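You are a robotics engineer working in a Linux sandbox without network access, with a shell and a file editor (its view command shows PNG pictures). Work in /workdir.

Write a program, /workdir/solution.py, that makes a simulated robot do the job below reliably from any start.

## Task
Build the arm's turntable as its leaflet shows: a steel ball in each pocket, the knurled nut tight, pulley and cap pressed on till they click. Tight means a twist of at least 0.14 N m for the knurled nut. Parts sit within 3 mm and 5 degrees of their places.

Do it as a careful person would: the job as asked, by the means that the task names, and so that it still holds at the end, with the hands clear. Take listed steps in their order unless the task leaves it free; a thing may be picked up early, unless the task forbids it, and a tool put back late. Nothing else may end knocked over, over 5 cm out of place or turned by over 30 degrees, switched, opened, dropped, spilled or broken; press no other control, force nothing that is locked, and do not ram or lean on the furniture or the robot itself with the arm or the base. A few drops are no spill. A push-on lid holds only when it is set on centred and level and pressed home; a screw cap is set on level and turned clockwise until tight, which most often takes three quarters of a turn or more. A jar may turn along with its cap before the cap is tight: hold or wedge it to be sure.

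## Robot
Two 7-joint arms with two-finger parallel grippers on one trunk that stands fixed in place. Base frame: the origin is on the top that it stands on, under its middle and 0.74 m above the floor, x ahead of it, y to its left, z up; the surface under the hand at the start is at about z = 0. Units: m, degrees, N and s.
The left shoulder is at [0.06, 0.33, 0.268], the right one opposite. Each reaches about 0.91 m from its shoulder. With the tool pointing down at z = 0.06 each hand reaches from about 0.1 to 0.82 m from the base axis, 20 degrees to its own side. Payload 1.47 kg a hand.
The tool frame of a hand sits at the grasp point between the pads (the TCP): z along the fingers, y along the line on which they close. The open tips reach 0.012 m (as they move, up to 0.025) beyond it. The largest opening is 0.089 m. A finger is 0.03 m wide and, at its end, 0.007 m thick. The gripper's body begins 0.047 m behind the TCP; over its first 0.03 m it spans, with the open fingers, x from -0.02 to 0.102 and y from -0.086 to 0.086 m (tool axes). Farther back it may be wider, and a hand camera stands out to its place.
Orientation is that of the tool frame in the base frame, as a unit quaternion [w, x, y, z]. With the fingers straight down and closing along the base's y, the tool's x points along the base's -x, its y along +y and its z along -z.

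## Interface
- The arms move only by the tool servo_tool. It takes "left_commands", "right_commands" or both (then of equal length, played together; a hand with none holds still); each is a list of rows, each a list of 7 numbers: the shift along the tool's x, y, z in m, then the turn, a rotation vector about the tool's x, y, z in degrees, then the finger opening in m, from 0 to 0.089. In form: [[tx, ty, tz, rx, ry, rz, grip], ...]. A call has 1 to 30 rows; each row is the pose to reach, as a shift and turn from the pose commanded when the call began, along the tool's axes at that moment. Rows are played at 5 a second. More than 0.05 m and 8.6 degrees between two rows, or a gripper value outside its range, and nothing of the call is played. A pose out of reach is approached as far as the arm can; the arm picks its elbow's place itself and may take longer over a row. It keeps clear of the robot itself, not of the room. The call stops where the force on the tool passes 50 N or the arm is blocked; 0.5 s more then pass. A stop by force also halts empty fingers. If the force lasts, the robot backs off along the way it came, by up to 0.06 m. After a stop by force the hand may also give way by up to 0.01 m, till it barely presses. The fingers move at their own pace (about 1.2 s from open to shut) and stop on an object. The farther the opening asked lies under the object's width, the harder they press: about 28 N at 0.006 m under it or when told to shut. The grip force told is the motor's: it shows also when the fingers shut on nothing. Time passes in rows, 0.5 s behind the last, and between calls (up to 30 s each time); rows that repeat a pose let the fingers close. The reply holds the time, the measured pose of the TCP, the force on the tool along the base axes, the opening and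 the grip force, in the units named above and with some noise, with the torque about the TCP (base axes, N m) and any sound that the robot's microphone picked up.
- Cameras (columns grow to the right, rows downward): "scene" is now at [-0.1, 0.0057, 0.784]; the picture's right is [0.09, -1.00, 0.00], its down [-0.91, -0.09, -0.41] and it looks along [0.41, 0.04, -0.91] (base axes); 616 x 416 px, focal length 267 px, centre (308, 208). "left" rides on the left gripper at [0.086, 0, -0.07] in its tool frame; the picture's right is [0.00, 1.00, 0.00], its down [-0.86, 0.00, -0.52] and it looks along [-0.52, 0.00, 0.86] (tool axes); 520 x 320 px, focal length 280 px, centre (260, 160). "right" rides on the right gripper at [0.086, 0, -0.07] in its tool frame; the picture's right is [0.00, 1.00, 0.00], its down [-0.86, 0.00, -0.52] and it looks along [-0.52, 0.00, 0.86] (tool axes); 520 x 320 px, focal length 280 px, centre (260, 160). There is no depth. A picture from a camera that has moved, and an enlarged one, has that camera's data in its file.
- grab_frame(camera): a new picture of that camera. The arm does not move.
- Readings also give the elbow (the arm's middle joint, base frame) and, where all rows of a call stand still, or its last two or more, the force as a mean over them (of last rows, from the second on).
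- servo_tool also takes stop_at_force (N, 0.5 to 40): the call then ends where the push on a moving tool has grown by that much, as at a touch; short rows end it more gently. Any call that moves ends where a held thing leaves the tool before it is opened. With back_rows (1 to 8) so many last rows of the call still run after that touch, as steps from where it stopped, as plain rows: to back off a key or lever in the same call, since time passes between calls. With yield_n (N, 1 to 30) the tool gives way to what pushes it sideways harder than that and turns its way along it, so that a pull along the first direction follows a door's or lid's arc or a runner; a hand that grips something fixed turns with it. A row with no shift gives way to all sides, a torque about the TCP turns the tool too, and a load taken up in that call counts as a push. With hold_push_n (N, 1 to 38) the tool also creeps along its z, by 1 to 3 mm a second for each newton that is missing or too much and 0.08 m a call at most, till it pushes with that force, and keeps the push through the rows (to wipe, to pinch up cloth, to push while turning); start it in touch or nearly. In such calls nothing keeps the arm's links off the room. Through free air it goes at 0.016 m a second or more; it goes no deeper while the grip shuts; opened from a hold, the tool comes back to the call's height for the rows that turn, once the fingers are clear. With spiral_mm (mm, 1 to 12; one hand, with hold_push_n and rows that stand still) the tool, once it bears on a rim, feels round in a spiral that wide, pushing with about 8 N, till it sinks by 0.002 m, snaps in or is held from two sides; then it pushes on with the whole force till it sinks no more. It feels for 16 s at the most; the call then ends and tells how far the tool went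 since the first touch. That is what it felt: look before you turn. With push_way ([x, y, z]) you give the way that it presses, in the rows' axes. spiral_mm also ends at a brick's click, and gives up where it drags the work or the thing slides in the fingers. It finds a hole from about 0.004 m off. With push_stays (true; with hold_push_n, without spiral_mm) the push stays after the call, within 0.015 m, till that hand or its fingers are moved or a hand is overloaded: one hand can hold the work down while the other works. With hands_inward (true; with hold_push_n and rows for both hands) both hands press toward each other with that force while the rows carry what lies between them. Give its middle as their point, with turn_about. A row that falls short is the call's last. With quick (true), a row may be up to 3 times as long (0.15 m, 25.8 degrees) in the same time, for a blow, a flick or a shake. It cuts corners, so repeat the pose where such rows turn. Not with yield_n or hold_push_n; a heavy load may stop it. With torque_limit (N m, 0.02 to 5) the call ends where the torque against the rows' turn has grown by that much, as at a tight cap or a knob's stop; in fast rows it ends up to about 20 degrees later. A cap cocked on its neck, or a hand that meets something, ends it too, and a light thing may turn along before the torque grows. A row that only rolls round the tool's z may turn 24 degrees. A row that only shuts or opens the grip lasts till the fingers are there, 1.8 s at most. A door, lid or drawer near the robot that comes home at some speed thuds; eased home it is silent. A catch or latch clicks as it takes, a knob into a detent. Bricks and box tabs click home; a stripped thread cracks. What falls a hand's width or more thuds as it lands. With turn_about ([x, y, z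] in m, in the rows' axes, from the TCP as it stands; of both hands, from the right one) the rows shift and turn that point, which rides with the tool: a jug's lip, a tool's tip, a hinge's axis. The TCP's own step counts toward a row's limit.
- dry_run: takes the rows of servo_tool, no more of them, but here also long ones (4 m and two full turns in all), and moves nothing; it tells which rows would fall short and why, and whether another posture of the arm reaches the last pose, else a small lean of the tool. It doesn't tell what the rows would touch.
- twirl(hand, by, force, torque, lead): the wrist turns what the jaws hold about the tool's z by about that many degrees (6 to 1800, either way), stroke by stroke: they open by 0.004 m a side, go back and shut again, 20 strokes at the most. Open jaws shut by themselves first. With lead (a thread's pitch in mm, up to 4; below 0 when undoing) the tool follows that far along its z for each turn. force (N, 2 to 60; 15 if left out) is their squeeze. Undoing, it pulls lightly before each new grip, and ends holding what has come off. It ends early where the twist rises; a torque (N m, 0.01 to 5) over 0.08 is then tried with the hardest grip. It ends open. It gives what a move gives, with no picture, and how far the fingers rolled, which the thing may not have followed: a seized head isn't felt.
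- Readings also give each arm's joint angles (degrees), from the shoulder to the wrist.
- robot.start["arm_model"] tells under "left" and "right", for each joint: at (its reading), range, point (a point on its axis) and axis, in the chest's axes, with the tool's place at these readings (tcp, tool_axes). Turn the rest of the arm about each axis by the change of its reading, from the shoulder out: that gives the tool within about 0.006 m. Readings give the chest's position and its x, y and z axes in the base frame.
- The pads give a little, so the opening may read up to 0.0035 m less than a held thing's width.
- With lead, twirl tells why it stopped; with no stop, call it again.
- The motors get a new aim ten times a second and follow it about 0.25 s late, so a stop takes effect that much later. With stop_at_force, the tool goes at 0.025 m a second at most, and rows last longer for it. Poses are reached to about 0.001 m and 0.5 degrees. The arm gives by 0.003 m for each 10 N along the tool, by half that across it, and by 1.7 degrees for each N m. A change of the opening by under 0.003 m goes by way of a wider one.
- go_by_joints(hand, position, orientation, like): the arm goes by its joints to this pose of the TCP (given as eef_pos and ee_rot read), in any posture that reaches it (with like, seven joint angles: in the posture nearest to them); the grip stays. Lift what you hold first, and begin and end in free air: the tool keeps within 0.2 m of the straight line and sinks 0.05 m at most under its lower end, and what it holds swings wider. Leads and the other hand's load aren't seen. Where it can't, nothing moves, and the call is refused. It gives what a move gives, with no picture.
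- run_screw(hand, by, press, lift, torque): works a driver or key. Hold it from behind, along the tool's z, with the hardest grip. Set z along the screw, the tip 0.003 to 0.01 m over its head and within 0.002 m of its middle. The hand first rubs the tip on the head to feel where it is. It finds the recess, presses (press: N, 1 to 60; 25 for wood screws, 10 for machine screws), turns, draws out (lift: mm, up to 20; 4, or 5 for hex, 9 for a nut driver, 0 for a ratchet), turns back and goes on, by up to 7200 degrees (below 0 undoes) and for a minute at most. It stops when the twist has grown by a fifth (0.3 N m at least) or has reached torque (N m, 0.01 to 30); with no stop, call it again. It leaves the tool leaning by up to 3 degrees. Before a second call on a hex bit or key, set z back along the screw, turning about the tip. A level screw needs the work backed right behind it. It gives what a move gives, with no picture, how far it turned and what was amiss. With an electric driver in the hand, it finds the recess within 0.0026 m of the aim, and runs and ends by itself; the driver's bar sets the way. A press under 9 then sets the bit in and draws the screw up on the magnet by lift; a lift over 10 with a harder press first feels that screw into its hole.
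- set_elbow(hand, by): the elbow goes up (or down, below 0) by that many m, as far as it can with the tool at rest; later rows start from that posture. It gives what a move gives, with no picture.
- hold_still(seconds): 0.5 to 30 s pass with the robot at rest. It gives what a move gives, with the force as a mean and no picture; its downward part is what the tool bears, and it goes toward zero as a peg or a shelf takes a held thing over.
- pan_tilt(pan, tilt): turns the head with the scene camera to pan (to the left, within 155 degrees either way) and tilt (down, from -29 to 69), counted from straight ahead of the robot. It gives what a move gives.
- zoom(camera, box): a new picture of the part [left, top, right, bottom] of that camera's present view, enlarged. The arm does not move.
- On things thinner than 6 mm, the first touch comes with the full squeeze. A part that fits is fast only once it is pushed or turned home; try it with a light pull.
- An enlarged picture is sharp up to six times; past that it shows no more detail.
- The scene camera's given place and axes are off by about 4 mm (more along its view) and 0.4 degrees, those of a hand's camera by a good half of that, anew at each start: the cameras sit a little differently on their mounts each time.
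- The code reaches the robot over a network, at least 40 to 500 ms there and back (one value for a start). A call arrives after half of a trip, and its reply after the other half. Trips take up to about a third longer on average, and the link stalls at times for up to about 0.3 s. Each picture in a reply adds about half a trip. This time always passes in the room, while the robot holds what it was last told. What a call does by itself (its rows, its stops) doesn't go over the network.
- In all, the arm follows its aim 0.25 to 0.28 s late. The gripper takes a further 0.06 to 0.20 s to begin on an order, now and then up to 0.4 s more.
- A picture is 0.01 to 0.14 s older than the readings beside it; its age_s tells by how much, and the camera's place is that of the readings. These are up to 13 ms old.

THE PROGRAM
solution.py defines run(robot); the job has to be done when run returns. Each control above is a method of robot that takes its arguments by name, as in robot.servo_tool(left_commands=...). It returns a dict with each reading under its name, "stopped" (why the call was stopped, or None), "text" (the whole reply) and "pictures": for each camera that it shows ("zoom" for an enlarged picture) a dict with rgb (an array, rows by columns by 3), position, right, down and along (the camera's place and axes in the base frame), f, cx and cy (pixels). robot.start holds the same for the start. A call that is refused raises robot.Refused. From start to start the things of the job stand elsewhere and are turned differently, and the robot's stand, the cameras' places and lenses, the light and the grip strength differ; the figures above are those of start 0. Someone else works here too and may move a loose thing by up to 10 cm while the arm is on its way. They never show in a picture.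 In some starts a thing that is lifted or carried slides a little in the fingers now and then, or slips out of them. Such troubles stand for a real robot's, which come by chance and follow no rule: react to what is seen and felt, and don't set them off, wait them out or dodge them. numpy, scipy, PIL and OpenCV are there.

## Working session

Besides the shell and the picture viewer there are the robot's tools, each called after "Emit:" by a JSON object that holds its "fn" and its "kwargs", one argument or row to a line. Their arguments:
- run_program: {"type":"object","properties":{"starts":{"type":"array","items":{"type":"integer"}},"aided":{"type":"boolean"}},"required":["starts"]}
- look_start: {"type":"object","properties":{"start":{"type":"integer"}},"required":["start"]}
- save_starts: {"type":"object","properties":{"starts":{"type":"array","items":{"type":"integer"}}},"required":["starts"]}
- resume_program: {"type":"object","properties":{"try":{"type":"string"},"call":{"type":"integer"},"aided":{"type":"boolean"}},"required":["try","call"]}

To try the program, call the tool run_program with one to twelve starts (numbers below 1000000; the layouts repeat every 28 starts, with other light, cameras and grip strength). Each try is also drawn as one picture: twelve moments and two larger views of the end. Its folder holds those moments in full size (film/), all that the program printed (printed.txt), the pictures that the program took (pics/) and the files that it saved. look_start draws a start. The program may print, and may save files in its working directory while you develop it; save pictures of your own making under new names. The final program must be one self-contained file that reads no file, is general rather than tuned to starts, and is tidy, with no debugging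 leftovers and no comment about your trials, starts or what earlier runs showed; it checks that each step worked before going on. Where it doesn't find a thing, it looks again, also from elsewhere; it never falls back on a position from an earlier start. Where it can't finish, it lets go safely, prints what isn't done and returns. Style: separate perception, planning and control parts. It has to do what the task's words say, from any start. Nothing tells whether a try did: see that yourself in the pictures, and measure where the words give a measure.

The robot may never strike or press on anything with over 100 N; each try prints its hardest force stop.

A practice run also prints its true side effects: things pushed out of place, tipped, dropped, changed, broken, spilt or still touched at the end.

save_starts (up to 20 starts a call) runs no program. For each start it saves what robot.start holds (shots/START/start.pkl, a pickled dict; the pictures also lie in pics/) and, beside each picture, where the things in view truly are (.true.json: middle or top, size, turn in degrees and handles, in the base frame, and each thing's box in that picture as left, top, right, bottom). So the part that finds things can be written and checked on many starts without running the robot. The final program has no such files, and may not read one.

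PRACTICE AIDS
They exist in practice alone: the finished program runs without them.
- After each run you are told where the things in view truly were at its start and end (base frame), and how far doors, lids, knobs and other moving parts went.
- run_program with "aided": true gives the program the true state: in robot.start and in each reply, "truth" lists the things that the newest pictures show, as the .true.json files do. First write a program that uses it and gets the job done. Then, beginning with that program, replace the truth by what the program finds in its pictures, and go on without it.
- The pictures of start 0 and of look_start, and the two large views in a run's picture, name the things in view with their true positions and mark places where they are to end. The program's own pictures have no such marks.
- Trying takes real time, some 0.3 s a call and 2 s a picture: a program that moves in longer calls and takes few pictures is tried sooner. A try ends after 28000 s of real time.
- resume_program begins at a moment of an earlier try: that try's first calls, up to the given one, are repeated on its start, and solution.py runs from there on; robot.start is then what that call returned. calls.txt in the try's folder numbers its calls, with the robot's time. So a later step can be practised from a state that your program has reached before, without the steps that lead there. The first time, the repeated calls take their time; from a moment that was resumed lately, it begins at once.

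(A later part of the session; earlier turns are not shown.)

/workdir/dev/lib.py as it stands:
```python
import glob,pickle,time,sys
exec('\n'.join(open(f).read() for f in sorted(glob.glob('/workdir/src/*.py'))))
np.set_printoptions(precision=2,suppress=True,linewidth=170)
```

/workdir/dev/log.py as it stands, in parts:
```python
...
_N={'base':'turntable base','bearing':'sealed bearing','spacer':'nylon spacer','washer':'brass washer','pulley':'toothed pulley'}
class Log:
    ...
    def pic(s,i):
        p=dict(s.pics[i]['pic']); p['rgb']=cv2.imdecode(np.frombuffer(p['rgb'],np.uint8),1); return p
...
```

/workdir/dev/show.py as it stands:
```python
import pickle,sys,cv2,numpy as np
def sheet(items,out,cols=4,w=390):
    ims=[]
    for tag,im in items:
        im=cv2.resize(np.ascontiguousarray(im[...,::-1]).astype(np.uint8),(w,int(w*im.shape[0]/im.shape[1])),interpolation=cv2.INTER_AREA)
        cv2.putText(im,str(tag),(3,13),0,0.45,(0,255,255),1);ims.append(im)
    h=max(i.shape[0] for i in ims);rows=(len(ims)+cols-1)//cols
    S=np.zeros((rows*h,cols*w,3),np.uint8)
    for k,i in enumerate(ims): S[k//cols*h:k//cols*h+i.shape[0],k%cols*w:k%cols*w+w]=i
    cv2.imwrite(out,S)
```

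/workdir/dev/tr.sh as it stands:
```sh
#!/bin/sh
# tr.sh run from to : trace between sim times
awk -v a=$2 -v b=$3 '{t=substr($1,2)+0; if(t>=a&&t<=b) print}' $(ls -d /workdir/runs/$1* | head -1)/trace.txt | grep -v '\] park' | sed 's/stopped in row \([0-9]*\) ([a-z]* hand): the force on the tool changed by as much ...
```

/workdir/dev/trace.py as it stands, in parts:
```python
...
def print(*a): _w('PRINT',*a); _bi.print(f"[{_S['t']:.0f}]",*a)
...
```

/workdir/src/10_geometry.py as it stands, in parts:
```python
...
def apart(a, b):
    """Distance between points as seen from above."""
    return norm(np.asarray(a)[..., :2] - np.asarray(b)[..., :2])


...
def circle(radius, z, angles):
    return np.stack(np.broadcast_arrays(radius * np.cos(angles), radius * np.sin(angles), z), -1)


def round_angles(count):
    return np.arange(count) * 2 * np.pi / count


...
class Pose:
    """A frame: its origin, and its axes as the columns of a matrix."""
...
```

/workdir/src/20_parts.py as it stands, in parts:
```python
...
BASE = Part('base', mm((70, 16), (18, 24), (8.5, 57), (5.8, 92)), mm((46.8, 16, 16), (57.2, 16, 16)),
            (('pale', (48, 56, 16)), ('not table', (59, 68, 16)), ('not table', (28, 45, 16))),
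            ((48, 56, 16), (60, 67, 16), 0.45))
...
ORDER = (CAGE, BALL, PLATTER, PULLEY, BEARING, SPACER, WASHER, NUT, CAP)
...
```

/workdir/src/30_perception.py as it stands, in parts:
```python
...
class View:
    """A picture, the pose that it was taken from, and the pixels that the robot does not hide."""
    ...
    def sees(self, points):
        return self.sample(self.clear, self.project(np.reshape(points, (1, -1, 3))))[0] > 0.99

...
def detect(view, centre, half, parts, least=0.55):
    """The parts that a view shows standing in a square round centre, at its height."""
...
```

View /workdir/m.png

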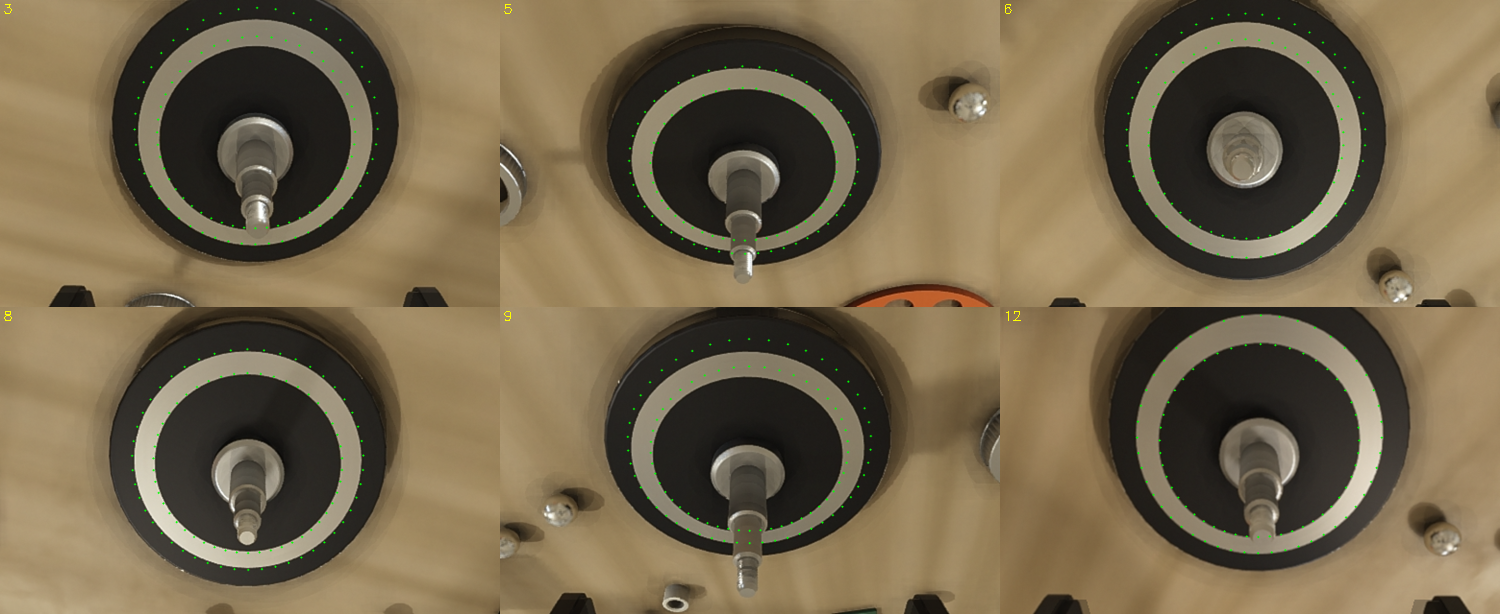

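```bash
cd /workdir; for r in 022_start1 022_start3 022_start11 022_start10; do echo $r; grep -B3 'PRINT steel ball: it was not' runs/$r/trace.txt | grep -E ' pic |fit|detect' | sed 's/, /,/g; s/\.0\b//g' | cut -c1-150 | head -24; done
```

```text
022_start1
[267s c149]   pic 45 {'camera': 'left','box': [201,127,321,201]}
[267s c149]   fit steel ball at [93.5,-113.9,0] shift [0,-1] support 0.38 err[0.5,-1.9,0] z0 tilt0
[284s c160]   pic 47 {'camera': 'left','box': [200,124,319,198]}
[284s c160]   fit steel ball at [447.3,-224.3,0] shift [0.2,-0.2] support 0.37 err[-0.7,-2.3,0] z0 tilt0
[299s c168]   pic 49 {'camera': 'left','box': [202,137,319,209]}
[299s c168]   fit steel ball at [156.4,-93.5,0] shift [-2.5,-1.4] support 0.39 err[-3.6,-2.5,0] z0 tilt0
[316s c177]   pic 51 {'camera': 'left','box': [200,124,319,198]}
[316s c177]   fit steel ball at [95.6,-115.9,0] shift [2.2,-3] support 0.34 err[2.6,-3.9,0] z0 tilt0
[336s c188]   pic 53 {'camera': 'left','box': [198,126,317,199]}
[336s c188]   fit steel ball at [239.2,-291.1,0] shift [-1.3,-1.2] support 0.35 err[1.2,-0.1,0] z0 tilt0
[412s c230]   pic 59 {'camera': 'left','box': [197,129,316,202]}
[412s c230]   fit steel ball at [234.5,-293.8,0] shift [-4,0.7] support 0.36 err[-3.5,-2.8,0] z0 tilt0
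[427s c237]   pic 60 {'camera': 'left','box': [136,29,383,180]}
[427s c237]   detect [('ring',251,427,0.89),('ring',250,413,0.76)]
[443s c243]   pic 62 {'camera': 'left','box': [136,28,384,180]}
[443s c243]   detect [('ring',250,426,0.89)]
[455s c249]   pic 64 {'camera': 'left','box': [139,42,380,190]}
[455s c249]   detect []
[478s c259]   pic 68 {'camera': 'left','box': [202,127,320,200]}
[478s c259]   fit steel ball at [234.4,-293.9,0] shift [-0.5,1.4] support 0.42 err[-3.6,-2.9,0] z0 tilt0
[499s c270]   pic 71 {'camera': 'left','box': [201,124,321,197]}
[499s c270]   fit steel ball at [234.5,-293.9,0] shift [-2.2,-1] support 0.42 err[-3.5,-2.9,0] z0 tilt0
[518s c281]   pic 74 {'camera': 'left','box': [199,124,319,198]}
[518s c281]   fit steel ball at [236.9,-293.5,0] shift [1.2,1.8] support 0.32 err[-1.1,-2.5,0] z0 tilt0
022_start3
[205s c102]   pic 34 {'camera': 'right','box': [201,126,319,199]}
[205s c102]   fit steel ball at [233.5,95.8,4] shift [-0.3,-0.2] support 0.39 err[2.5,1.8,4] z0 tilt0
[320s c162]   pic 46 {'camera': 'right','box': [198,122,318,195]}
[320s c162]   fit steel ball at [376.6,43.3,4] shift [-0.8,0.2] support 0.38 err[2.6,0.3,4] z0 tilt0
[375s c190]   pic 50 {'camera': 'left','box': [140,42,382,190]}
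[375s c190]   detect [('spacer',343,-44,1),('ball',393,-67,0.57)]
[428s c218]   pic 55 {'camera': 'right','box': [203,138,319,209]}
[428s c218]   fit steel ball at [279.8,365.2,0] shift [0.7,2.8] support 0.15 err[48.8,271.2,0] z0 tilt0
[446s c227]   pic 56 {'camera': 'left','box': [136,26,383,178]}
[446s c227]   detect [('pulley',420,-62,0.92),('spacer',342,-43,0.97)]
[469s c239]   pic 60 {'camera': 'left','box': [201,124,320,198]}
[469s c239]   fit steel ball at [376.3,42.4,4] shift [-0.3,0.5] support 0.36 err[2.3,-0.6,4] z0 tilt0
[494s c253]   pic 64 {'camera': 'left','box': [202,124,320,197]}
[494s c253]   fit steel ball at [376.5,42.9,4] shift [-0.5,0.5] support 0.4 err[2.5,-0.1,4] z0 tilt0
[506s c259]   pic 65 {'camera': 'right','box': [136,25,383,177]}
[506s c259]   detect [('pulley',419,-61,0.95),('spacer',343,-42,0.98)]
[601s c305]   pic 76 {'camera': 'right','box': [201,139,317,211]}
[601s c305]   fit steel ball at [241.5,367.8,0] shift [0.9,-2.6] support 0.29 err[41.5,332.8,-13] z0.013 tilt16
[621s c315]   pic 79 {'camera': 'right','box': [201,138,318,210]}
[621s c315]   fit steel ball at [240.4,368.1,0] shift [-0.1,-3.9] support 0.27 err[40.4,333.1,-13] z0.013 tilt16
[644s c325]   pic 82 {'camera': 'right','box': [204,141,320,212]}
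[644s c325]   fit steel ball at [240.4,368.4,0] shift [0.2,-3.2] support 0.24 err[40.4,333.4,-13] z0.013 tilt16
[666s c335]   pic 85 {'camera': 'right','box': [202,136,318,208]}
[666s c335]   fit steel ball at [241.3,367.7,0] shift [0.7,-2.8] support 0.28 err[41.3,332.7,-13] z0.013 tilt16
022_start11
[147s c81]   pic 30 {'camera': 'right','box': [201,122,321,195]}
[147s c81]   fit steel ball at [239.4,-54.7,0] shift [8.2,-0.9] support 0.15 err[-16.6,353.3,0] z0 tilt0
[164s c92]   pic 33 {'camera': 'right','box': [201,125,319,198]}
[164s c92]   fit steel ball at [237.9,-53.4,0] shift [4.6,-0.2] support 0.14 err[-18.1,354.6,0] z0 tilt0
[180s c102]   pic 36 {'camera': 'right','box': [201,125,321,199]}
[180s c102]   fit steel ball at [237.3,-52.2,0] shift [2.9,7.9] support 0.23 err[-18.7,355.8,0] z0 tilt0
[192s c110]   pic 38 {'camera': 'right','box': [141,41,383,189]}
[192s c110]   detect []
[202s c116]   pic 40 {'camera': 'right','box': [141,42,382,190]}
[202s c116]   detect []
[212s c122]   pic 42 {'camera': 'right','box': [142,41,382,190]}
[212s c122]   detect []
[223s c128]   pic 44 {'camera': 'right','box': [141,42,382,190]}
[223s c128]   detect []
[233s c134]   pic 46 {'camera': 'right','box': [140,41,381,189]}
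[233s c134]   detect []
[272s c149]   pic 54 {'camera': 'right','box': [142,41,381,188]}
[272s c149]   detect []
022_start10
[171s c95]   pic 31 {'camera': 'right','box': [140,41,381,190]}
[171s c95]   detect [('pulley',482,-364,1)]
```

```bash
cd /workdir; python3 dev/log.py 4 022_start1: 45 47 49 53 022_start3: 34 46 50 55 56 65 76 75 022_start11: 30 29 38 54
```

```text
(no output)
```

View /workdir/m.png

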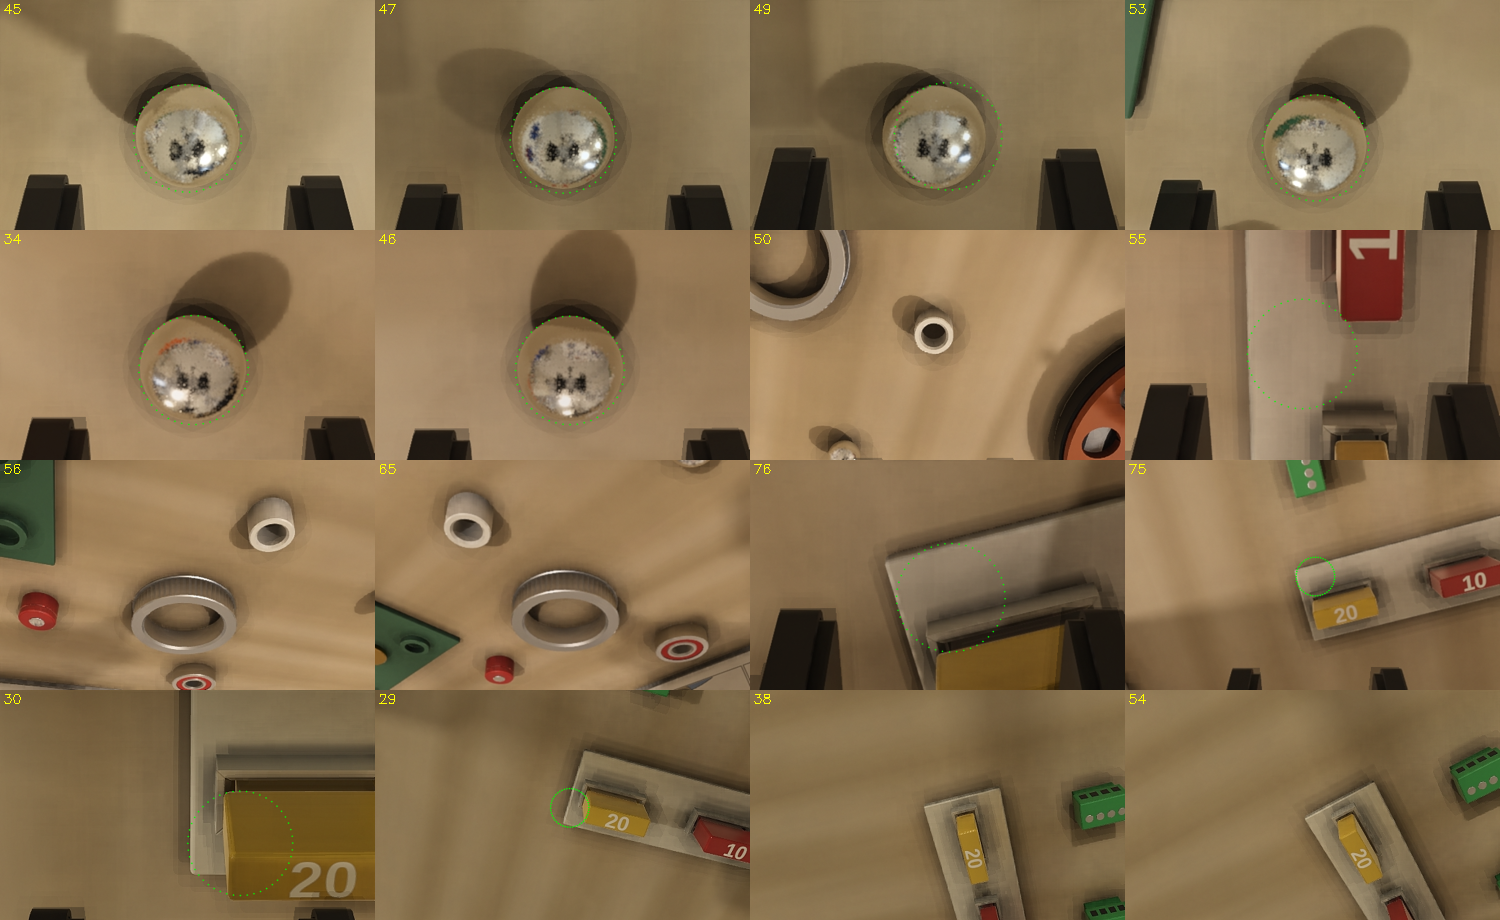

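```bash
cd /workdir; grep -h REFUSED runs/022*/trace.txt | python3 -c "
import sys,re
for l in sys.stdin:
    l=re.sub(r'(-?\d+\.\d\d)\d+',r'\1',l); l=re.sub(r\"'orientation': \[[^\]]*\], \",'',l); print(l.strip().replace(', ',',')[:420])
" | head -30
```

```text
[323s c181] REFUSED go_by_joints it found no way there; nothing moved {'hand': 'left','position': [0.24,-0.15,0.25],'like': [44.71,9.99,24.22,101.11,0.79,70.11,4.99]} {'left': [13.5,6.7,72.9,131.1,-8.6,47.4,17.3],'right': [-36.9,-35.5,1.1,128.4,0.6,87.2,-0.8]}
[342s c192] REFUSED go_by_joints it found no way there; nothing moved {'hand': 'left','position': [0.18,-0.28,0.14],'like': [80.17,34.59,-2.82,83.48,1.81,61.97,91.99]} {'left': [72.5,40.2,1.3,75.5,-0.7,64.3,88.7],'right': [-36.9,-35.5,1.1,128.4,0.6,87.2,-0.8]}
[345s c194] REFUSED go_by_joints it found no way there; nothing moved {'hand': 'left','position': [0.18,-0.28,0.14],'like': [80.17,34.59,-2.82,83.48,1.81,61.97,91.99]} {'left': [27.1,-26.1,-3.9,127.0,-1.6,78.9,1.6],'right': [-36.9,-35.5,1.1,128.4,0.6,87.2,-0.8]}
[346s c196] REFUSED go_by_joints it found no way there; nothing moved {'hand': 'left','position': [0.18,-0.28,0.14],'like': [80.17,34.59,-2.82,83.48,1.81,61.97,76.99]} {'left': [27.1,-26.0,-3.8,127.0,-1.6,78.9,1.7],'right': [-36.9,-35.5,1.1,128.4,0.6,87.2,-0.8]}
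[349s c198] REFUSED go_by_joints it found no way there; nothing moved {'hand': 'left','position': [0.18,-0.28,0.14],'like': [80.17,34.59,-2.82,83.48,1.81,61.97,76.99]} {'left': [27.1,-26.0,-3.8,127.0,-1.6,78.9,1.7],'right': [-36.9,-35.6,1.1,128.4,0.6,87.2,-0.8]}
[396s c222] REFUSED go_by_joints it found no way there; nothing moved {'hand': 'left','position': [0.23,-0.29,0.14],'like': [69.16,39.40,7.31,75.86,-5.11,65.05,-88.00]} {'left': [21.0,1.7,1.4,102.2,-5.0,76.1,-41.7],'right': [-30.4,-35.6,-3.4,128.5,-2.0,87.0,2.4]}
[398s c224] REFUSED go_by_joints it found no way there; nothing moved {'hand': 'left','position': [0.23,-0.29,0.14],'like': [69.16,39.40,7.31,75.86,-5.11,65.05,-88.00]} {'left': [17.8,-26.1,3.7,127.1,1.7,78.9,-1.5],'right': [-30.3,-35.6,-3.4,128.5,-1.9,87.1,2.4]}
[27s c18] REFUSED go_by_joints it found no way there; nothing moved {'hand': 'left','position': [0.29,-0.39,0.12],'like': [73.11,60.56,1.06,45.02,-9.14,61.45,-148.00]} {'left': [17.3,12.2,1.7,87.2,-4.4,73.9,-74.4],'right': [-77.4,-20.9,-7.5,117.6,-2.9,83.3,2.8]}
[30s c20] REFUSED go_by_joints it found no way there; nothing moved {'hand': 'left','position': [0.29,-0.39,0.12],'like': [73.11,60.56,1.06,45.02,-9.14,61.45,-148.00]} {'left': [18.8,-26.0,2.9,127.0,1.3,78.8,-1.4],'right': [-77.4,-20.9,-7.5,117.6,-2.9,83.3,2.8]}
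[37s c23] REFUSED go_by_joints it found no way there; nothing moved {'hand': 'left','position': [0.14,-0.09,0.22],'like': [88.40,2.43,-5.41,113.23,-8.98,76.57,-34.00]} {'left': [68.8,-8.7,-1.1,144.3,-0.4,44.3,-127.0],'right': [-24.0,-35.8,-7.7,128.3,-4.4,87.4,5.3]}
[43s c25] REFUSED go_by_joints it found no way there; nothing moved {'hand': 'left','position': [0.14,-0.09,0.22],'like': [88.40,2.43,-5.41,113.23,-8.98,76.57,-34.00]} {'left': [35.1,-26.6,-10.1,127.1,-4.5,78.9,4.6],'right': [-24.0,-35.8,-7.7,128.3,-4.4,87.4,5.4]}
[332s c168] REFUSED go_by_joints it found no way there; nothing moved {'hand': 'left','position': [0.13,-0.24,0.14],'like': [87.72,25.17,-6.51,98.41,3.31,56.60,124.99]} {'left': [31.0,-5.1,-6.4,113.1,-0.4,72.3,64.8],'right': [-24.1,-35.9,-7.6,128.4,-4.4,87.3,5.2]}
[335s c170] REFUSED go_by_joints it found no way there; nothing moved {'hand': 'left','position': [0.13,-0.24,0.14],'like': [87.72,25.17,-6.51,98.41,3.31,56.60,124.99]} {'left': [26.8,-26.2,-3.6,127.2,-1.5,78.8,1.5],'right': [-24.1,-35.9,-7.6,128.4,-4.4,87.3,5.2]}
[378s c192] REFUSED go_by_joints it found no way there; nothing moved {'hand': 'left','position': [0.13,-0.24,0.14],'like': [87.72,25.17,-6.51,98.41,3.31,56.60,124.99]} {'left': [46.4,4.1,6.2,127.5,-0.9,48.3,-21.9],'right': [-24.1,-35.9,-7.6,128.4,-4.4,87.3,5.2]}
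[382s c194] REFUSED go_by_joints it found no way there; nothing moved {'hand': 'left','position': [0.13,-0.24,0.14],'like': [87.72,25.17,-6.51,98.41,3.31,56.60,124.99]} {'left': [29.1,-26.0,-5.3,126.9,-2.4,79.0,2.4],'right': [-24.1,-35.9,-7.6,128.5,-4.4,87.3,5.2]}
```

```bash
cd /workdir; dev/tr.sh 022_start10 495 530 230 | grep -vE 'plan_grasp'; echo; grep -h 'inspect_grip' runs/021*/trace.txt runs/022*/trace.txt | sed 's/, /,/g' | awk '{printf "%s%s | ", $1, $4} NR%4==0{print ""}'
```

```text
[496s c276]   go_by r 0  [175.2,-433.4,239.2] [-45,-15] F [0.9,-0.1,-1] o 65.8 0 
[496s c277]   pic 73 {'camera': 'right','box': [35,0,485,277]}
[496s c277]   detect [('bearing',207,-362,0.99),('ring',292,-553,0.98),('ring',250,-553,0.96)]
[496s c277] pick_up right bearing
[502s c278]   go_by r 0  [247,-372.7,133.2] [-15,-21] F [0.4,0.5,0.1] o 65.8 0 
[503s c279]   servo r 1  [246.9,-372.8,133.3] [-15,-21] F [0.4,0.3,-0.9] o 42.1 0.1 
[503s c280]   pic 74 {'camera': 'right','box': [128,46,391,208]}
[503s c280]   detect [('bearing',207,-362,1)]
[503s c280]   fit bearing at [206.6,-361.9,0] shift [-0.4,0.4] support 0.86 err[-0.4,1.1,0] z0 tilt0
[506s c281]   servo r 3  [220.6,-365.6,69.5] [-15,-21] F [-0.8,0.9,0.1] o 42.1 0.1 
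[506s c282]   pic 75 {'camera': 'right','box': [184,132,334,224]}
[506s c282]   fit bearing at [206.7,-362.3,0] shift [0.1,-0.3] support 1.36 err[-0.3,0.7,0] z0 tilt0
[506s c282]   triangulate [206.5,-362.1,0.8] err[-0.5,0.9,0.8] z0 tilt0
[509s c284]   servo r 11 {'stop_at_force': 3} [207.5,-362.5,29.8] [-15,-21] F [0.1,-0.6,0.2] o 42.1 0 
[511s c285]   servo r 1  [207.7,-362.9,30.1] [-15,-21] F [0,0.1,0.2] o 31.5 22 
[511s c286]   pic 76 {'camera': 'right','box': [182,181,338,277]}
[511s c286]   fit bearing at [206.4,-362.3,0.1] shift [0.2,0] support 1.32 err[-0.6,0.7,0.1] z0 tilt0
[511s c286]   inspect_grip ([-7.9,0,23.9],'was',[-7.7,-0,23.9])
[513s c287]   servo r 4  [209,-363.5,64.3] [-15,-21] F [0,0,-1.1] o 31.5 22.8 
[513s c287] fit_on_spindle right
[517s c289]   servo r 13  [306.7,-405.5,136] [-57,-21] F [0.1,0.6,-0.6] o 25.3 0.1 stopped in row 12 (right hand): the held thing left the tool; the commanded pose is now the measured one
[517s c289] PRINT bearing: the right hand did not get there (stopped in row 12 (right hand): the held thing left the tool; the commanded pose is now the measured one)
[517s c289] recover
[518s c290]   servo r 1  [306.7,-405.5,136] [-57,-21] F [-0.2,-0.7,0] o 32.3 0.2 
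[518s c290] look_again 
[520s c291]   go_by r 0  [332.3,-430.3,239.3] [-45,-15] F [0.8,0.4,0] o 32.3 0 
[520s c292]   pic 77 {'camera': 'right','box': [34,0,483,276]}
[520s c292]   detect [('ring',249,-552,0.97),('ring',291,-553,0.96),('ring',331,-552,0.79)]
[520s c292] look_again 
[520s c292] survey
[526s c293]   go_by r 0  [79.8,-699.9,350.2] [93,0] F [0.3,-0.3,-0.4] o 32.3 0.1 
[526s c294]   pic 78 {'camera': 'scene','box': [281,115,441,222]}
[526s c294]   detect []
[526s c295]   pic 79 {'camera': 'scene','box': [216,165,398,288]}
[526s c295]   detect []
[526s c296]   pic 80 {'camera': 'scene','box': [130,231,342,375]}
[526s c296]   detect [('ring',315,20,0.59)]
[526s c297]   pic 81 {'camera': 'scene','box': [223,82,368,181]}
[526s c297]   detect []
[526s c298]   pic 82 {'camera': 'scene','box': [157,123,321,234]}
[526s c298]   detect []
[526s c299]   pic 83 {'camera': 'scene','box': [73,176,260,303]}
[526s c299]   detect [('ring',387,20,0.78),('ring',459,20,0.74),('ring',576,48,0.6)]
[526s c299] look_again 

[89s([-0.4,0.2,25.0],'was',[-0.1,0.0,25.0]) | [99s([-0.6,-0.2,25.0],'was',[-0.4,0.2,25.0]) | [513s([7.4,0.0,22.0],'was',[7.4,0.0,22.0]) | [524s([7.2,-0.1,22.0],'was',[7.4,0.0,22.0]) | 
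[551s([-2.2,-0.1,19.7],'was',[-1.3,-0.0,19.7]) | [560s([-2.3,0.0,19.7],'was',[-2.2,-0.1,19.7]) | [588s([-0.9,0.0,23.4],'was',[-0.6,0.0,23.4]) | [614s([-1.1,-0.1,25.2],'was',[-0.4,0.0,25.2]) | 
[625s([1.5,-0.1,25.2],'was',[-1.1,-0.1,25.2]) | [654s([-0.0,-0.1,24.6],'was',[0.0,0.0,24.6]) | [662s([-0.0,-0.1,24.6],'was',[-0.0,-0.1,24.6]) | [688s([-0.2,-0.1,23.4],'was',[-0.1,-0.0,23.4]) | 
[699s([-0.1,-0.1,23.4],'was',[-0.2,-0.1,23.4]) | [732s([-0.3,-0.1,23.2],'was',[0.4,0.0,23.2]) | [741s([-0.4,-0.0,23.2],'was',[-0.3,-0.1,23.2]) | [763s([-0.5,-0.1,19.1],'was',[0.1,0.0,19.1]) | 
[774s([-0.5,-0.1,19.1],'was',[-0.5,-0.1,19.1]) | [950s([-0.2,-0.1,24.4],'was',[-0.2,0.0,24.4]) | [959s([-0.2,-0.1,24.4],'was',[-0.2,-0.1,24.4]) | [83s([-1.6,0.1,25.0],'was',[-0.9,-0.0,25.0]) | 
[92s([-1.5,-0.0,25.0],'was',[-1.6,0.1,25.0]) | [88s([8.1,0.2,24.6],'was',[8.4,0.0,24.6]) | [97s([8.3,-0.1,24.6],'was',[8.1,0.2,24.6]) | [444s([0.6,-0.1,22.0],'was',[0.7,0.0,22.0]) | 
[452s([0.6,-0.0,22.0],'was',[0.6,-0.1,22.0]) | [477s([0.9,-0.1,19.9],'was',[1.1,0.0,19.9]) | [484s([0.6,-0.1,19.9],'was',[0.9,-0.1,19.9]) | [511s([-7.9,0.0,23.9],'was',[-7.7,-0.0,23.9]) | 
[94s([8.1,0.4,25.2],'was',[8.4,0.0,25.1]) | [102s([8.3,0.2,25.1],'was',[8.1,0.4,25.2]) | [96s(None,'was',[0.3,-0.0,25.1]) | [104s([1.0,-0.7,25.1],'was',[0.3,-0.0,25.1]) | 
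[761s([-1.0,0.2,22.8],'was',[-0.8,-0.0,22.8]) | [775s([-1.2,0.2,22.8],'was',[-1.0,0.2,22.8]) | [806s([0.1,0.3,18.6],'was',[0.0,-0.0,18.6]) | [816s([0.1,0.3,18.6],'was',[0.1,0.3,18.6]) | 
[843s([0.4,0.3,24.9],'was',[0.6,-0.0,24.9]) | [853s([0.4,0.3,24.9],'was',[0.4,0.3,24.9]) | [879s([-0.8,0.3,23.4],'was',[-0.6,-0.0,23.4]) | [888s([-0.7,0.2,23.4],'was',[-0.8,0.3,23.4]) | 
[913s([9.3,0.3,26.2],'was',[9.6,-0.0,26.2]) | [923s([9.4,0.4,26.2],'was',[9.3,0.3,26.2]) | [945s([1.4,0.3,18.2],'was',[1.3,0.0,18.2]) | [956s([1.4,0.3,18.2],'was',[1.4,0.3,18.2]) | 
[1126s([0.8,0.2,23.4],'was',[0.8,-0.0,23.4]) | [1135s([0.8,0.3,23.4],'was',[0.8,0.2,23.4]) | 
```

```bash
cd /workdir; dev/tr.sh 022_start3 745 1150 330 | grep -vE 'go_by|plan_grasp| pic |detect|triang|inspect|park' | grep -E 'twirl|stop_at|hold_push|PRINT|check_seated|pick_up|heard' | cut -c1-330
```

```text
[745s c367] pick_up right platter
[760s c374]   servo r 10 {'stop_at_force': 3} [458.4,198.2,35.4] [105,-0] F [0,-0.2,-0.2] o 53.7 0.1 
[780s c385]   servo r 19 {'stop_at_force': 8} [190.1,-18.2,91.1] [-165,-0] F [1.3,2.2,-2.4] o 42.7 17.9 TOUCH row 17
[784s c386]   servo r 5 {'hold_push_n': 8,'spiral_mm': 2} [192.1,-15.9,70.2] [-165,2] F [0.2,1.5,-2.6] o 43.1 17.9 the right tool went since the first touch: [0.0016,0.0017,-0.0202] stopped in row 5 (right hand): it sank and bears again,or is held from two sides; the commanded pose is now the measured one
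[786s c387]   servo r 1 {'stop_at_force': 8} [191.8,-15.5,70.3] [-165,-0] F [0.7,-0.2,0] o 43.1 17.9 
[790s c389] check_seated right platter
[790s c390] pick_up right pulley
[804s c397]   servo r 10 {'stop_at_force': 3} [417.6,-62.6,24.7] [-165,0] F [0,-0.6,0.3] o 68.8 0.1 
[820s c406]   servo r 17 {'stop_at_force': 8} [191.3,-16.1,67.6] [-165,-0] F [-2.4,-0.3,3.4] o 58.3 15.9 heard: snap
[824s c408] check_seated right pulley
[824s c409] pick_up right bearing
[841s c417]   servo r 10 {'stop_at_force': 3} [494.3,-34.7,28.6] [-0,-0] F [-0.1,0.3,0.8] o 42.6 0.1 
[858s c426]   servo r 13 {'stop_at_force': 8} [191.1,-16.9,87.9] [0,-0] F [-0.8,-0.2,1] o 31.6 16.8 TOUCH row 13
[861s c428] check_seated right bearing
[861s c429] pick_up right spacer
[877s c437]   servo r 11 {'stop_at_force': 3} [341.9,-42,28.9] [15,-0] F [-0.3,0.1,0.4] o 29 0.1 
[892s c446]   servo r 11 {'stop_at_force': 8} [190.5,-16.9,95.5] [15,0] F [0.2,0.6,0.7] o 19 16.5 TOUCH row 11
[895s c448] check_seated right spacer
[895s c449] pick_up right washer
[911s c457]   servo r 11 {'stop_at_force': 3} [353.5,-186,31.2] [-165,12] F [0,0,0.4] o 32 0.1 TOUCH row 11
[926s c466]   servo r 8 {'stop_at_force': 8} [187.6,-18.7,108.1] [-150,12] F [-0.9,-1,4.6] o 25.4 16.6 
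[930s c468] check_seated right washer
[930s c469] pick_up right knurled nut
[943s c476]   servo r 10 {'stop_at_force': 3} [479.7,-226.1,28.1] [45,0] F [-0.6,-0.3,0.3] o 43.8 0 
[958s c485]   servo r 5 {'stop_at_force': 4} [190.5,-16.6,120.2] [90,0] F [-0.2,0.9,-0.6] o 32.8 15.3 TOUCH row 5
[1009s c486]   twirl r 0 {'by': 720,'lead': 1.25,'torque': 0.2} [190.6,-16.5,117.7] [90,0] F [0.1,-0.2,0.2] o 49.9 0 fingers rolled: 720 strokes: 5
[1061s c487]   twirl r 0 {'by': 720,'lead': 1.25,'torque': 0.2} [190.8,-16.6,114.6] [90,0] F [0,0.6,-0.3] o 49.3 0.1 fingers rolled: 720 strokes: 5
[1110s c488]   twirl r 0 {'by': 720,'lead': 1.25,'torque': 0.2} [190.6,-16.8,112.1] [113,1] F [0.3,0.8,0] o 49.3 0 fingers rolled: 532 strokes: 5 stopped: the twist at the wrist rose to the torque asked for
[1111s c489] check_seated right knurled nut
[1111s c490] pick_up right encoder cap
[1124s c497]   servo r 10 {'stop_at_force': 3} [433.3,-140.9,29.5] [60,0] F [-0.7,-0.1,0.1] o 30.2 0.1 
[1138s c506]   servo r 7 {'stop_at_force': 8} [191.7,-17.7,133.8] [90,-0] F [-0.7,-0.3,-0.4] o 19.8 16.8 TOUCH row 7
[1142s c507]   servo r 5 {'hold_push_n': 8,'spiral_mm': 2} [190.6,-16.1,126.5] [90,-0] F [-0.6,0.4,-0.5] o 19.9 16 the right tool went since the first touch: [-0.0019,0.0009,-0.0064] heard: snap stopped in row 5 (right hand): it sank and bears again,or is held from two sides; the commanded pose is now the measured one
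[1145s c509] check_seated right encoder cap
[1150s c511] PRINT The turntable is built.
```

```bash
cd /workdir; cat dev/lib.py dev/t_det.py dev/build.sh; sed -n 296,320p src/40_planning.py; dev/tr.sh 022_start3 1124 1140 200 | grep -v ' pic '
```

```text
import glob,pickle,time,sys
exec('\n'.join(open(f).read() for f in sorted(glob.glob('/workdir/src/*.py'))))
np.set_printoptions(precision=2,suppress=True,linewidth=170)
import sys,time; sys.path.insert(0,'dev')
from lib import *
from data import load
from collections import defaultdict
NAME={'turntable base':BASE,'ball cage':CAGE,'steel ball':BALL,'platter':PLATTER,'sealed bearing':BEARING,'nylon spacer':SPACER,'brass washer':WASHER,'toothed pulley':PULLEY,'knurled nut':NUT,'encoder cap':CAP}
def aim(v):
    p,a=v.pose.position,v.pose.axes[:,2]; return p-a*p[2]/a[2]
MOUNT=Pose(np.array([0.0857,0,-0.0695]),np.array([[0,-0.856,-0.517],[1,0,0],[0,-0.517,0.856]]))
def fingers(v,w=0.089):
    T=v.told@MOUNT.inverse();tip=(12.3+np.sqrt(55**2-(w*500-9.035)**2)-42.04)/1000
    return [T.place(np.array(list(product((-.017,.017),(s*(w/2-.001),s*(w/2+.016)),(tip+.002,-.03))))) for s in(1,-1)]
def middle(v):
    d=v.pose.axes@np.array([*((np.array(v.rgb.shape[1::-1])/2-v.centre)/v.focal),1]);p=v.pose.position;return p-d*p[2]/d[2]
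if __name__=='__main__':
  S=defaultdict(list)
  for run in sorted(glob.glob('runs/008_*')):
    pics,truth=load(run); wood={}
    for tag,cam,p in pics:
        if tag in('tile','sweep') : wood.setdefault(cam,[]).append(commonest_chroma(p['rgb']))
    (run,{c:(np.median(w,0),np.std(w,0)) for c,w in wood.items()})
    wood={c:np.median(w,0) for c,w in wood.items()}
    for i,(tag,cam,p) in enumerate(pics):
        if tag not in('tile','sweep','hover') or cam not in wood: continue
        v=View(p,wood[cam]);c=middle(v);half=min(0.33,v.pixel_size(c)*p['rgb'].shape[1]*0.55)
        t0=time.time();v=v.without(fingers(v) if cam!='scene' else []);F=detect(v,c,half,(BASE,)+ORDER,least=0.3);dt=time.time()-t0
        for t in truth:
            if t['name'] not in NAME: continue
            P=NAME[t['name']];q=np.array(t['centre'])
            if not v.sees(q+circle(P.radius+0.012,0,round_angles(8))).all() or abs(q-c)[:2].max()>half-0.02: continue
            s=max([f.score for f in F if f.part is P and apart(f.foot,q)<0.016],default=0)
            S[P.name,'true',tag].append((s,run[9:],i))
        for f in F:
            near=min(truth,key=lambda t:apart(t['centre'],f.foot))
            d=apart(near['centre'],f.foot)
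            if NAME.get(near['name']) is f.part and d<0.016: continue
            S[f.part.name,'false',near['name'] if d<max(near['size'][:2])/2+0.01 else 'none'].append((f.score,run[9:],i,tuple(np.round(f.foot[:2],2).tolist())))
  for k,l in sorted(S.items()):
    s=np.array([a[0] for a in l])
    if k[1]=='true': print(k,len(s),np.percentile(s,[0,10,25,50,100]))
    elif s.max()>0.4: print('    ',k,(s>0.4).sum(),np.round(sorted(s)[::-1][:4],2),max(l)[1:])
#!/bin/sh
cd /workdir; cat src/*.py > solution.py
for f in "$@"; do cat dev/$f.py >> solution.py; done
python3 -m py_compile solution.py && wc -l solution.py
    (yaw, pitch), (goal_yaw, goal_pitch) = yaw_and_pitch(start.axes), yaw_and_pitch(goal.axes)
    bearing, goal_bearing = kinematics.bearing(start.position), kinematics.bearing(goal.position)
    turn = (goal_yaw - goal_bearing) % 360 - (yaw - bearing) % 360 + goal_bearing - bearing
    if degrees_apart(yaw, goal_yaw) < 20:
        turn = (goal_yaw - yaw + 180) % 360 - 180
    bearable = np.clip(max(obstacles.crowding(end, points) for end in (start, goal)), 0.05, 0.6)
    lowest = min(start.position[2], goal.position[2])
    for bulge, lift in ((0.0, 0.0), (0.08, 0.0), (0.16, 0.0), (-0.08, 0.0), (0.0, 0.09), (0.16, 0.09)):
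        length = apart(start.position, goal.position) + 2 * abs(bulge)
        route = []
        for share in np.linspace(0, 1, int(max(length / 0.02, abs(turn) / 5, abs(goal_pitch - pitch) / 4)) + 2):
            place = at_height(start.toward(goal, share).position, 0) + [bulge * np.sin(np.pi * share), 0, 0]
            done = ramp(share, 0.2, 0.8) if bulge else share
            pose = Pose(place, hand_axes(yaw + done * turn, pitch + done * (goal_pitch - pitch)))
            raised = (pose.raised(z) for z in np.arange(lowest + lift, 0.3, 0.012))
            route.append(next((pose for pose in raised if obstacles.crowding(pose, points) <= bearable), None))
            if route[-1] is None:
                break
        else:
            heights = ndimage.maximum_filter1d([pose.position[2] for pose in route], 3)
            yield [Pose(at_height(pose.position, z), pose.axes) for pose, z in zip(route, heights)] + [goal]


class Bench:
    """What is known of the table: the loose parts, the backdrop, and the turntable with what is on it."""
[1124s c497]   servo r 10 {'stop_at_force': 3} [433.3,-140.9,29.5] [60,0] F [-0.7,-0.1,0.1] o 30.2 0.1 
[1126s c498]   servo r 1  [433.1,-140.9,29.4] [60,0] F [-0.4,-0.7,0.3] o 19.8 16.6 
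[1126s c499]   fit encoder cap at [433.1,-140.9,0.1] shift [-0.1,0.2] support 1.3 err[0.1,0.1,0.1] z0 tilt0
[1126s c499]   inspect_grip ([0.8,0.2,23.4],'was',[0.8,-0,23.4])
[1128s c500]   servo r 4  [432.5,-140.6,63.7] [60,0] F [0.6,0,0.5] o 19.8 16.5 
[1128s c500] fit_on_spindle right
[1133s c502]   servo r 19  [189.7,-16.1,149.7] [90,0] F [-0.4,0.8,0.3] o 19.8 16.3 
[1133s c503]   fit platter at [191.5,-16.9,35] shift [-0,-0.4] support 1.67 err[0.5,0.1,0] z0.035 tilt0
[1135s c504]   servo r 2  [190.8,-16.2,150.6] [90,0] F [1,-0.3,-0.2] o 19.8 16.9 
[1135s c505]   fit encoder cap at [191.2,-16.6,121.3] shift [0,0.1] support 1.39 err[0.2,0.4,0.3] z0.121 tilt0
[1135s c505]   inspect_grip ([0.8,0.3,23.4],'was',[0.8,0.2,23.4])
[1135s c505] lower right   
[1138s c506]   servo r 7 {'stop_at_force': 8} [191.7,-17.7,133.8] [90,-0] F [-0.7,-0.3,-0.4] o 19.8 16.8 TOUCH row 7
```

```bash
cd /workdir; cat > dev/t_det2.py <<'EOF'
import sys; sys.path.insert(0,'dev')
from log import *
from log import _N
from collections import defaultdict
NAME={_N.get(P.name,P.name):P for P in (BASE,)+ORDER}
def cases(runs):
    for run in runs:
        L=Log(run)
        for i,p in enumerate(L.pics):
            if 'centre' in p and p['half']<0.25: yield L,run,i,p
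if __name__=='__main__':
  S=defaultdict(list); only=sys.argv[1]
  for L,run,i,p in cases(sys.argv[2:]):
    v=View(L.pic(i),p['wood']); v.pose=Pose(*p['view']); v.clear=np.unpackbits(p['clear'])[:v.clear.size].reshape(v.clear.shape).astype(np.float32)
    c,half,truth=p['centre'],p['half'],p['truth']; tag='scene' if p['cam']=='scene' else 'hover' if half<0.07 else 'look'
    if c[2]>0 or abs(half-0.14)<1e-6: continue
    F=detect(v,c,half,ORDER,least=0.3)
    for t in truth:
        if t['name'] not in NAME or t['foot_top_z'][0]>0.01: continue
        P=NAME[t['name']];q=np.array(t['centre'])
        if not v.sees(q+circle(P.radius+0.005,0,round_angles(8))).all() or abs(q-c)[:2].max()>half-0.01: continue
        s=max([f.score for f in F if f.part is P and apart(f.foot,q)<0.016],default=0)
        S[P.name,'true',tag].append((round(s,2),run,i))
    for f in F:
        near=min(truth,key=lambda t:apart(t['centre'],f.foot)) if truth else None
        d=apart(near['centre'],f.foot) if near else 9
        if near and NAME.get(near['name']) is f.part and d<0.016: continue
        S[f.part.name,'false',tag].append((round(f.score,2),run,i,*np.round(f.foot[:2]*1000).astype(int).tolist()))
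  for k,l in sorted(S.items()):
    if only!='all' and only not in k[0]: continue
    s=np.array([a[0] for a in l])
    if k[1]=='true': print(k,len(s),np.percentile(s,[0,10,25,50]),sorted(l)[:3] if s.min()<0.8 else '')
    elif s.max()>0.4: print('    ',k,(s>0.55).sum(),sorted(l)[::-1][:5])
EOF
time python3 dev/t_det2.py all 021 022_start1 022_start3 022_start10 022_start11 | sed "s/022_start/s/g; s/, /,/g; s/'//g"
```

```text
(ball cage,true,hover) 5 [0.98 0.98 0.98 0.99] 
(ball cage,true,scene) 5 [1. 1. 1. 1.] 
(base,true,look) 2 [0. 0. 0. 0.] [(0,021,120),(0,s10,77)]
(bearing,true,hover) 5 [0.99 0.99 1.   1.  ] 
(bearing,true,look) 5 [0.99 0.99 1.   1.  ] 
(bearing,true,scene) 5 [0.99 0.99 1.   1.  ] 
     (encoder cap,false,hover) 2 [(0.8,s3,54,311,360),(0.57,s3,54,295,361),(0.36,s1,62,297,349)]
     (encoder cap,false,look) 6 [(1.0,s3,66,434,-141),(1.0,s3,57,434,-140),(0.8,s3,87,431,-139),(0.58,s3,86,313,352),(0.57,s3,83,314,352)]
     (encoder cap,false,scene) 7 [(0.99,021,18,397,101),(0.98,s1,20,437,-173),(0.86,s1,22,312,362),(0.86,s1,19,313,361),(0.84,021,16,259,411)]
(encoder cap,true,hover) 4 [0.97 0.98 0.98 0.99] 
(encoder cap,true,look) 8 [0.97 0.99 1.   1.  ] 
(encoder cap,true,scene) 2 [0.75 0.77 0.81 0.86] [(0.75,s11,52),(0.98,s3,17)]
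     (knurled nut,false,look) 1 [(0.63,s10,127,520,-865)]
     (knurled nut,false,scene) 1 [(1.0,021,17,411,-233)]
(knurled nut,true,hover) 2 [1. 1. 1. 1.] 
(knurled nut,true,look) 2 [0.98 0.98 0.98 0.98] 
(knurled nut,true,scene) 2 [0.99 0.99 0.99 0.99] 
(platter,true,hover) 3 [1. 1. 1. 1.] 
(platter,true,scene) 6 [1. 1. 1. 1.] 
     (pulley,false,look) 0 [(0.52,s10,94,2,-112),(0.4,021,150,75,-233),(0.37,s10,125,449,-868),(0.36,021,156,533,-289),(0.36,021,125,684,-385)]
     (pulley,false,scene) 0 [(0.43,021,17,541,-425),(0.4,s3,16,585,-467),(0.39,s1,21,530,3),(0.39,021,146,537,-423),(0.38,021,163,522,17)]
(pulley,true,hover) 6 [0.92 0.94 0.96 0.98] 
(pulley,true,look) 5 [1. 1. 1. 1.] 
(pulley,true,scene) 6 [0.54 0.74 0.94 0.96] [(0.54,s10,17),(0.94,s11,18),(0.94,s11,52)]
     (spacer,false,look) 6 [(0.9,s10,103,449,-42),(0.89,s10,126,446,-46),(0.82,s10,89,446,-43),(0.71,s1,65,450,354),(0.65,021,165,397,403)]
(spacer,true,hover) 11 [0.98 0.98 0.99 0.99] 
(spacer,true,look) 12 [0.99 0.99 0.99 1.  ] 
(spacer,true,scene) 9 [0.92 0.92 0.93 0.98] 
     (steel ball,false,hover) 11 [(0.84,s3,38,338,-33),(0.75,s3,78,237,372),(0.72,s3,81,237,371),(0.71,s3,84,238,372),(0.66,s3,75,238,372)]
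     (steel ball,false,look) 24 [(0.85,021,156,516,-401),(0.7,021,140,511,-395),(0.69,021,166,183,395),(0.68,s3,74,240,370),(0.68,s11,31,236,-58)]
     (steel ball,false,scene) 7 [(0.77,s1,19,285,366),(0.64,s3,15,284,365),(0.6,s11,50,231,-61),(0.6,021,130,326,387),(0.6,021,113,326,387)]
(steel ball,true,hover) 59 [0.88 0.91 0.93 0.95] 
(steel ball,true,look) 15 [0.93 0.93 0.95 0.95] 
(steel ball,true,scene) 32 [0.   0.94 0.95 0.95] [(0,s10,17),(0.93,s1,20),(0.94,021,18)]
     (washer,false,hover) 1 [(0.77,s3,54,244,363),(0.51,s3,81,252,347),(0.51,s3,78,252,348),(0.5,s3,84,253,348),(0.49,s3,75,252,348)]
     (washer,false,look) 0 [(0.47,021,166,277,556),(0.41,021,118,262,559),(0.4,021,126,262,559),(0.39,021,166,209,392),(0.38,s10,111,322,109)]
     (washer,false,scene) 0 [(0.41,s3,15,267,367)]
(washer,true,hover) 4 [0.99 0.99 1.   1.  ] 
(washer,true,look) 11 [0.99 1.   1.   1.  ] 
(washer,true,scene) 3 [0.99 0.99 0.99 1.  ] 
real	8m21.382s
user	8m15.949s
sys	0m22.747s
```

```bash
cd /workdir; python3 dev/log.py 3 022_start10: 103 89 17 77 022_start1: 65 022_start3: 38
```

```text
(no output)
```

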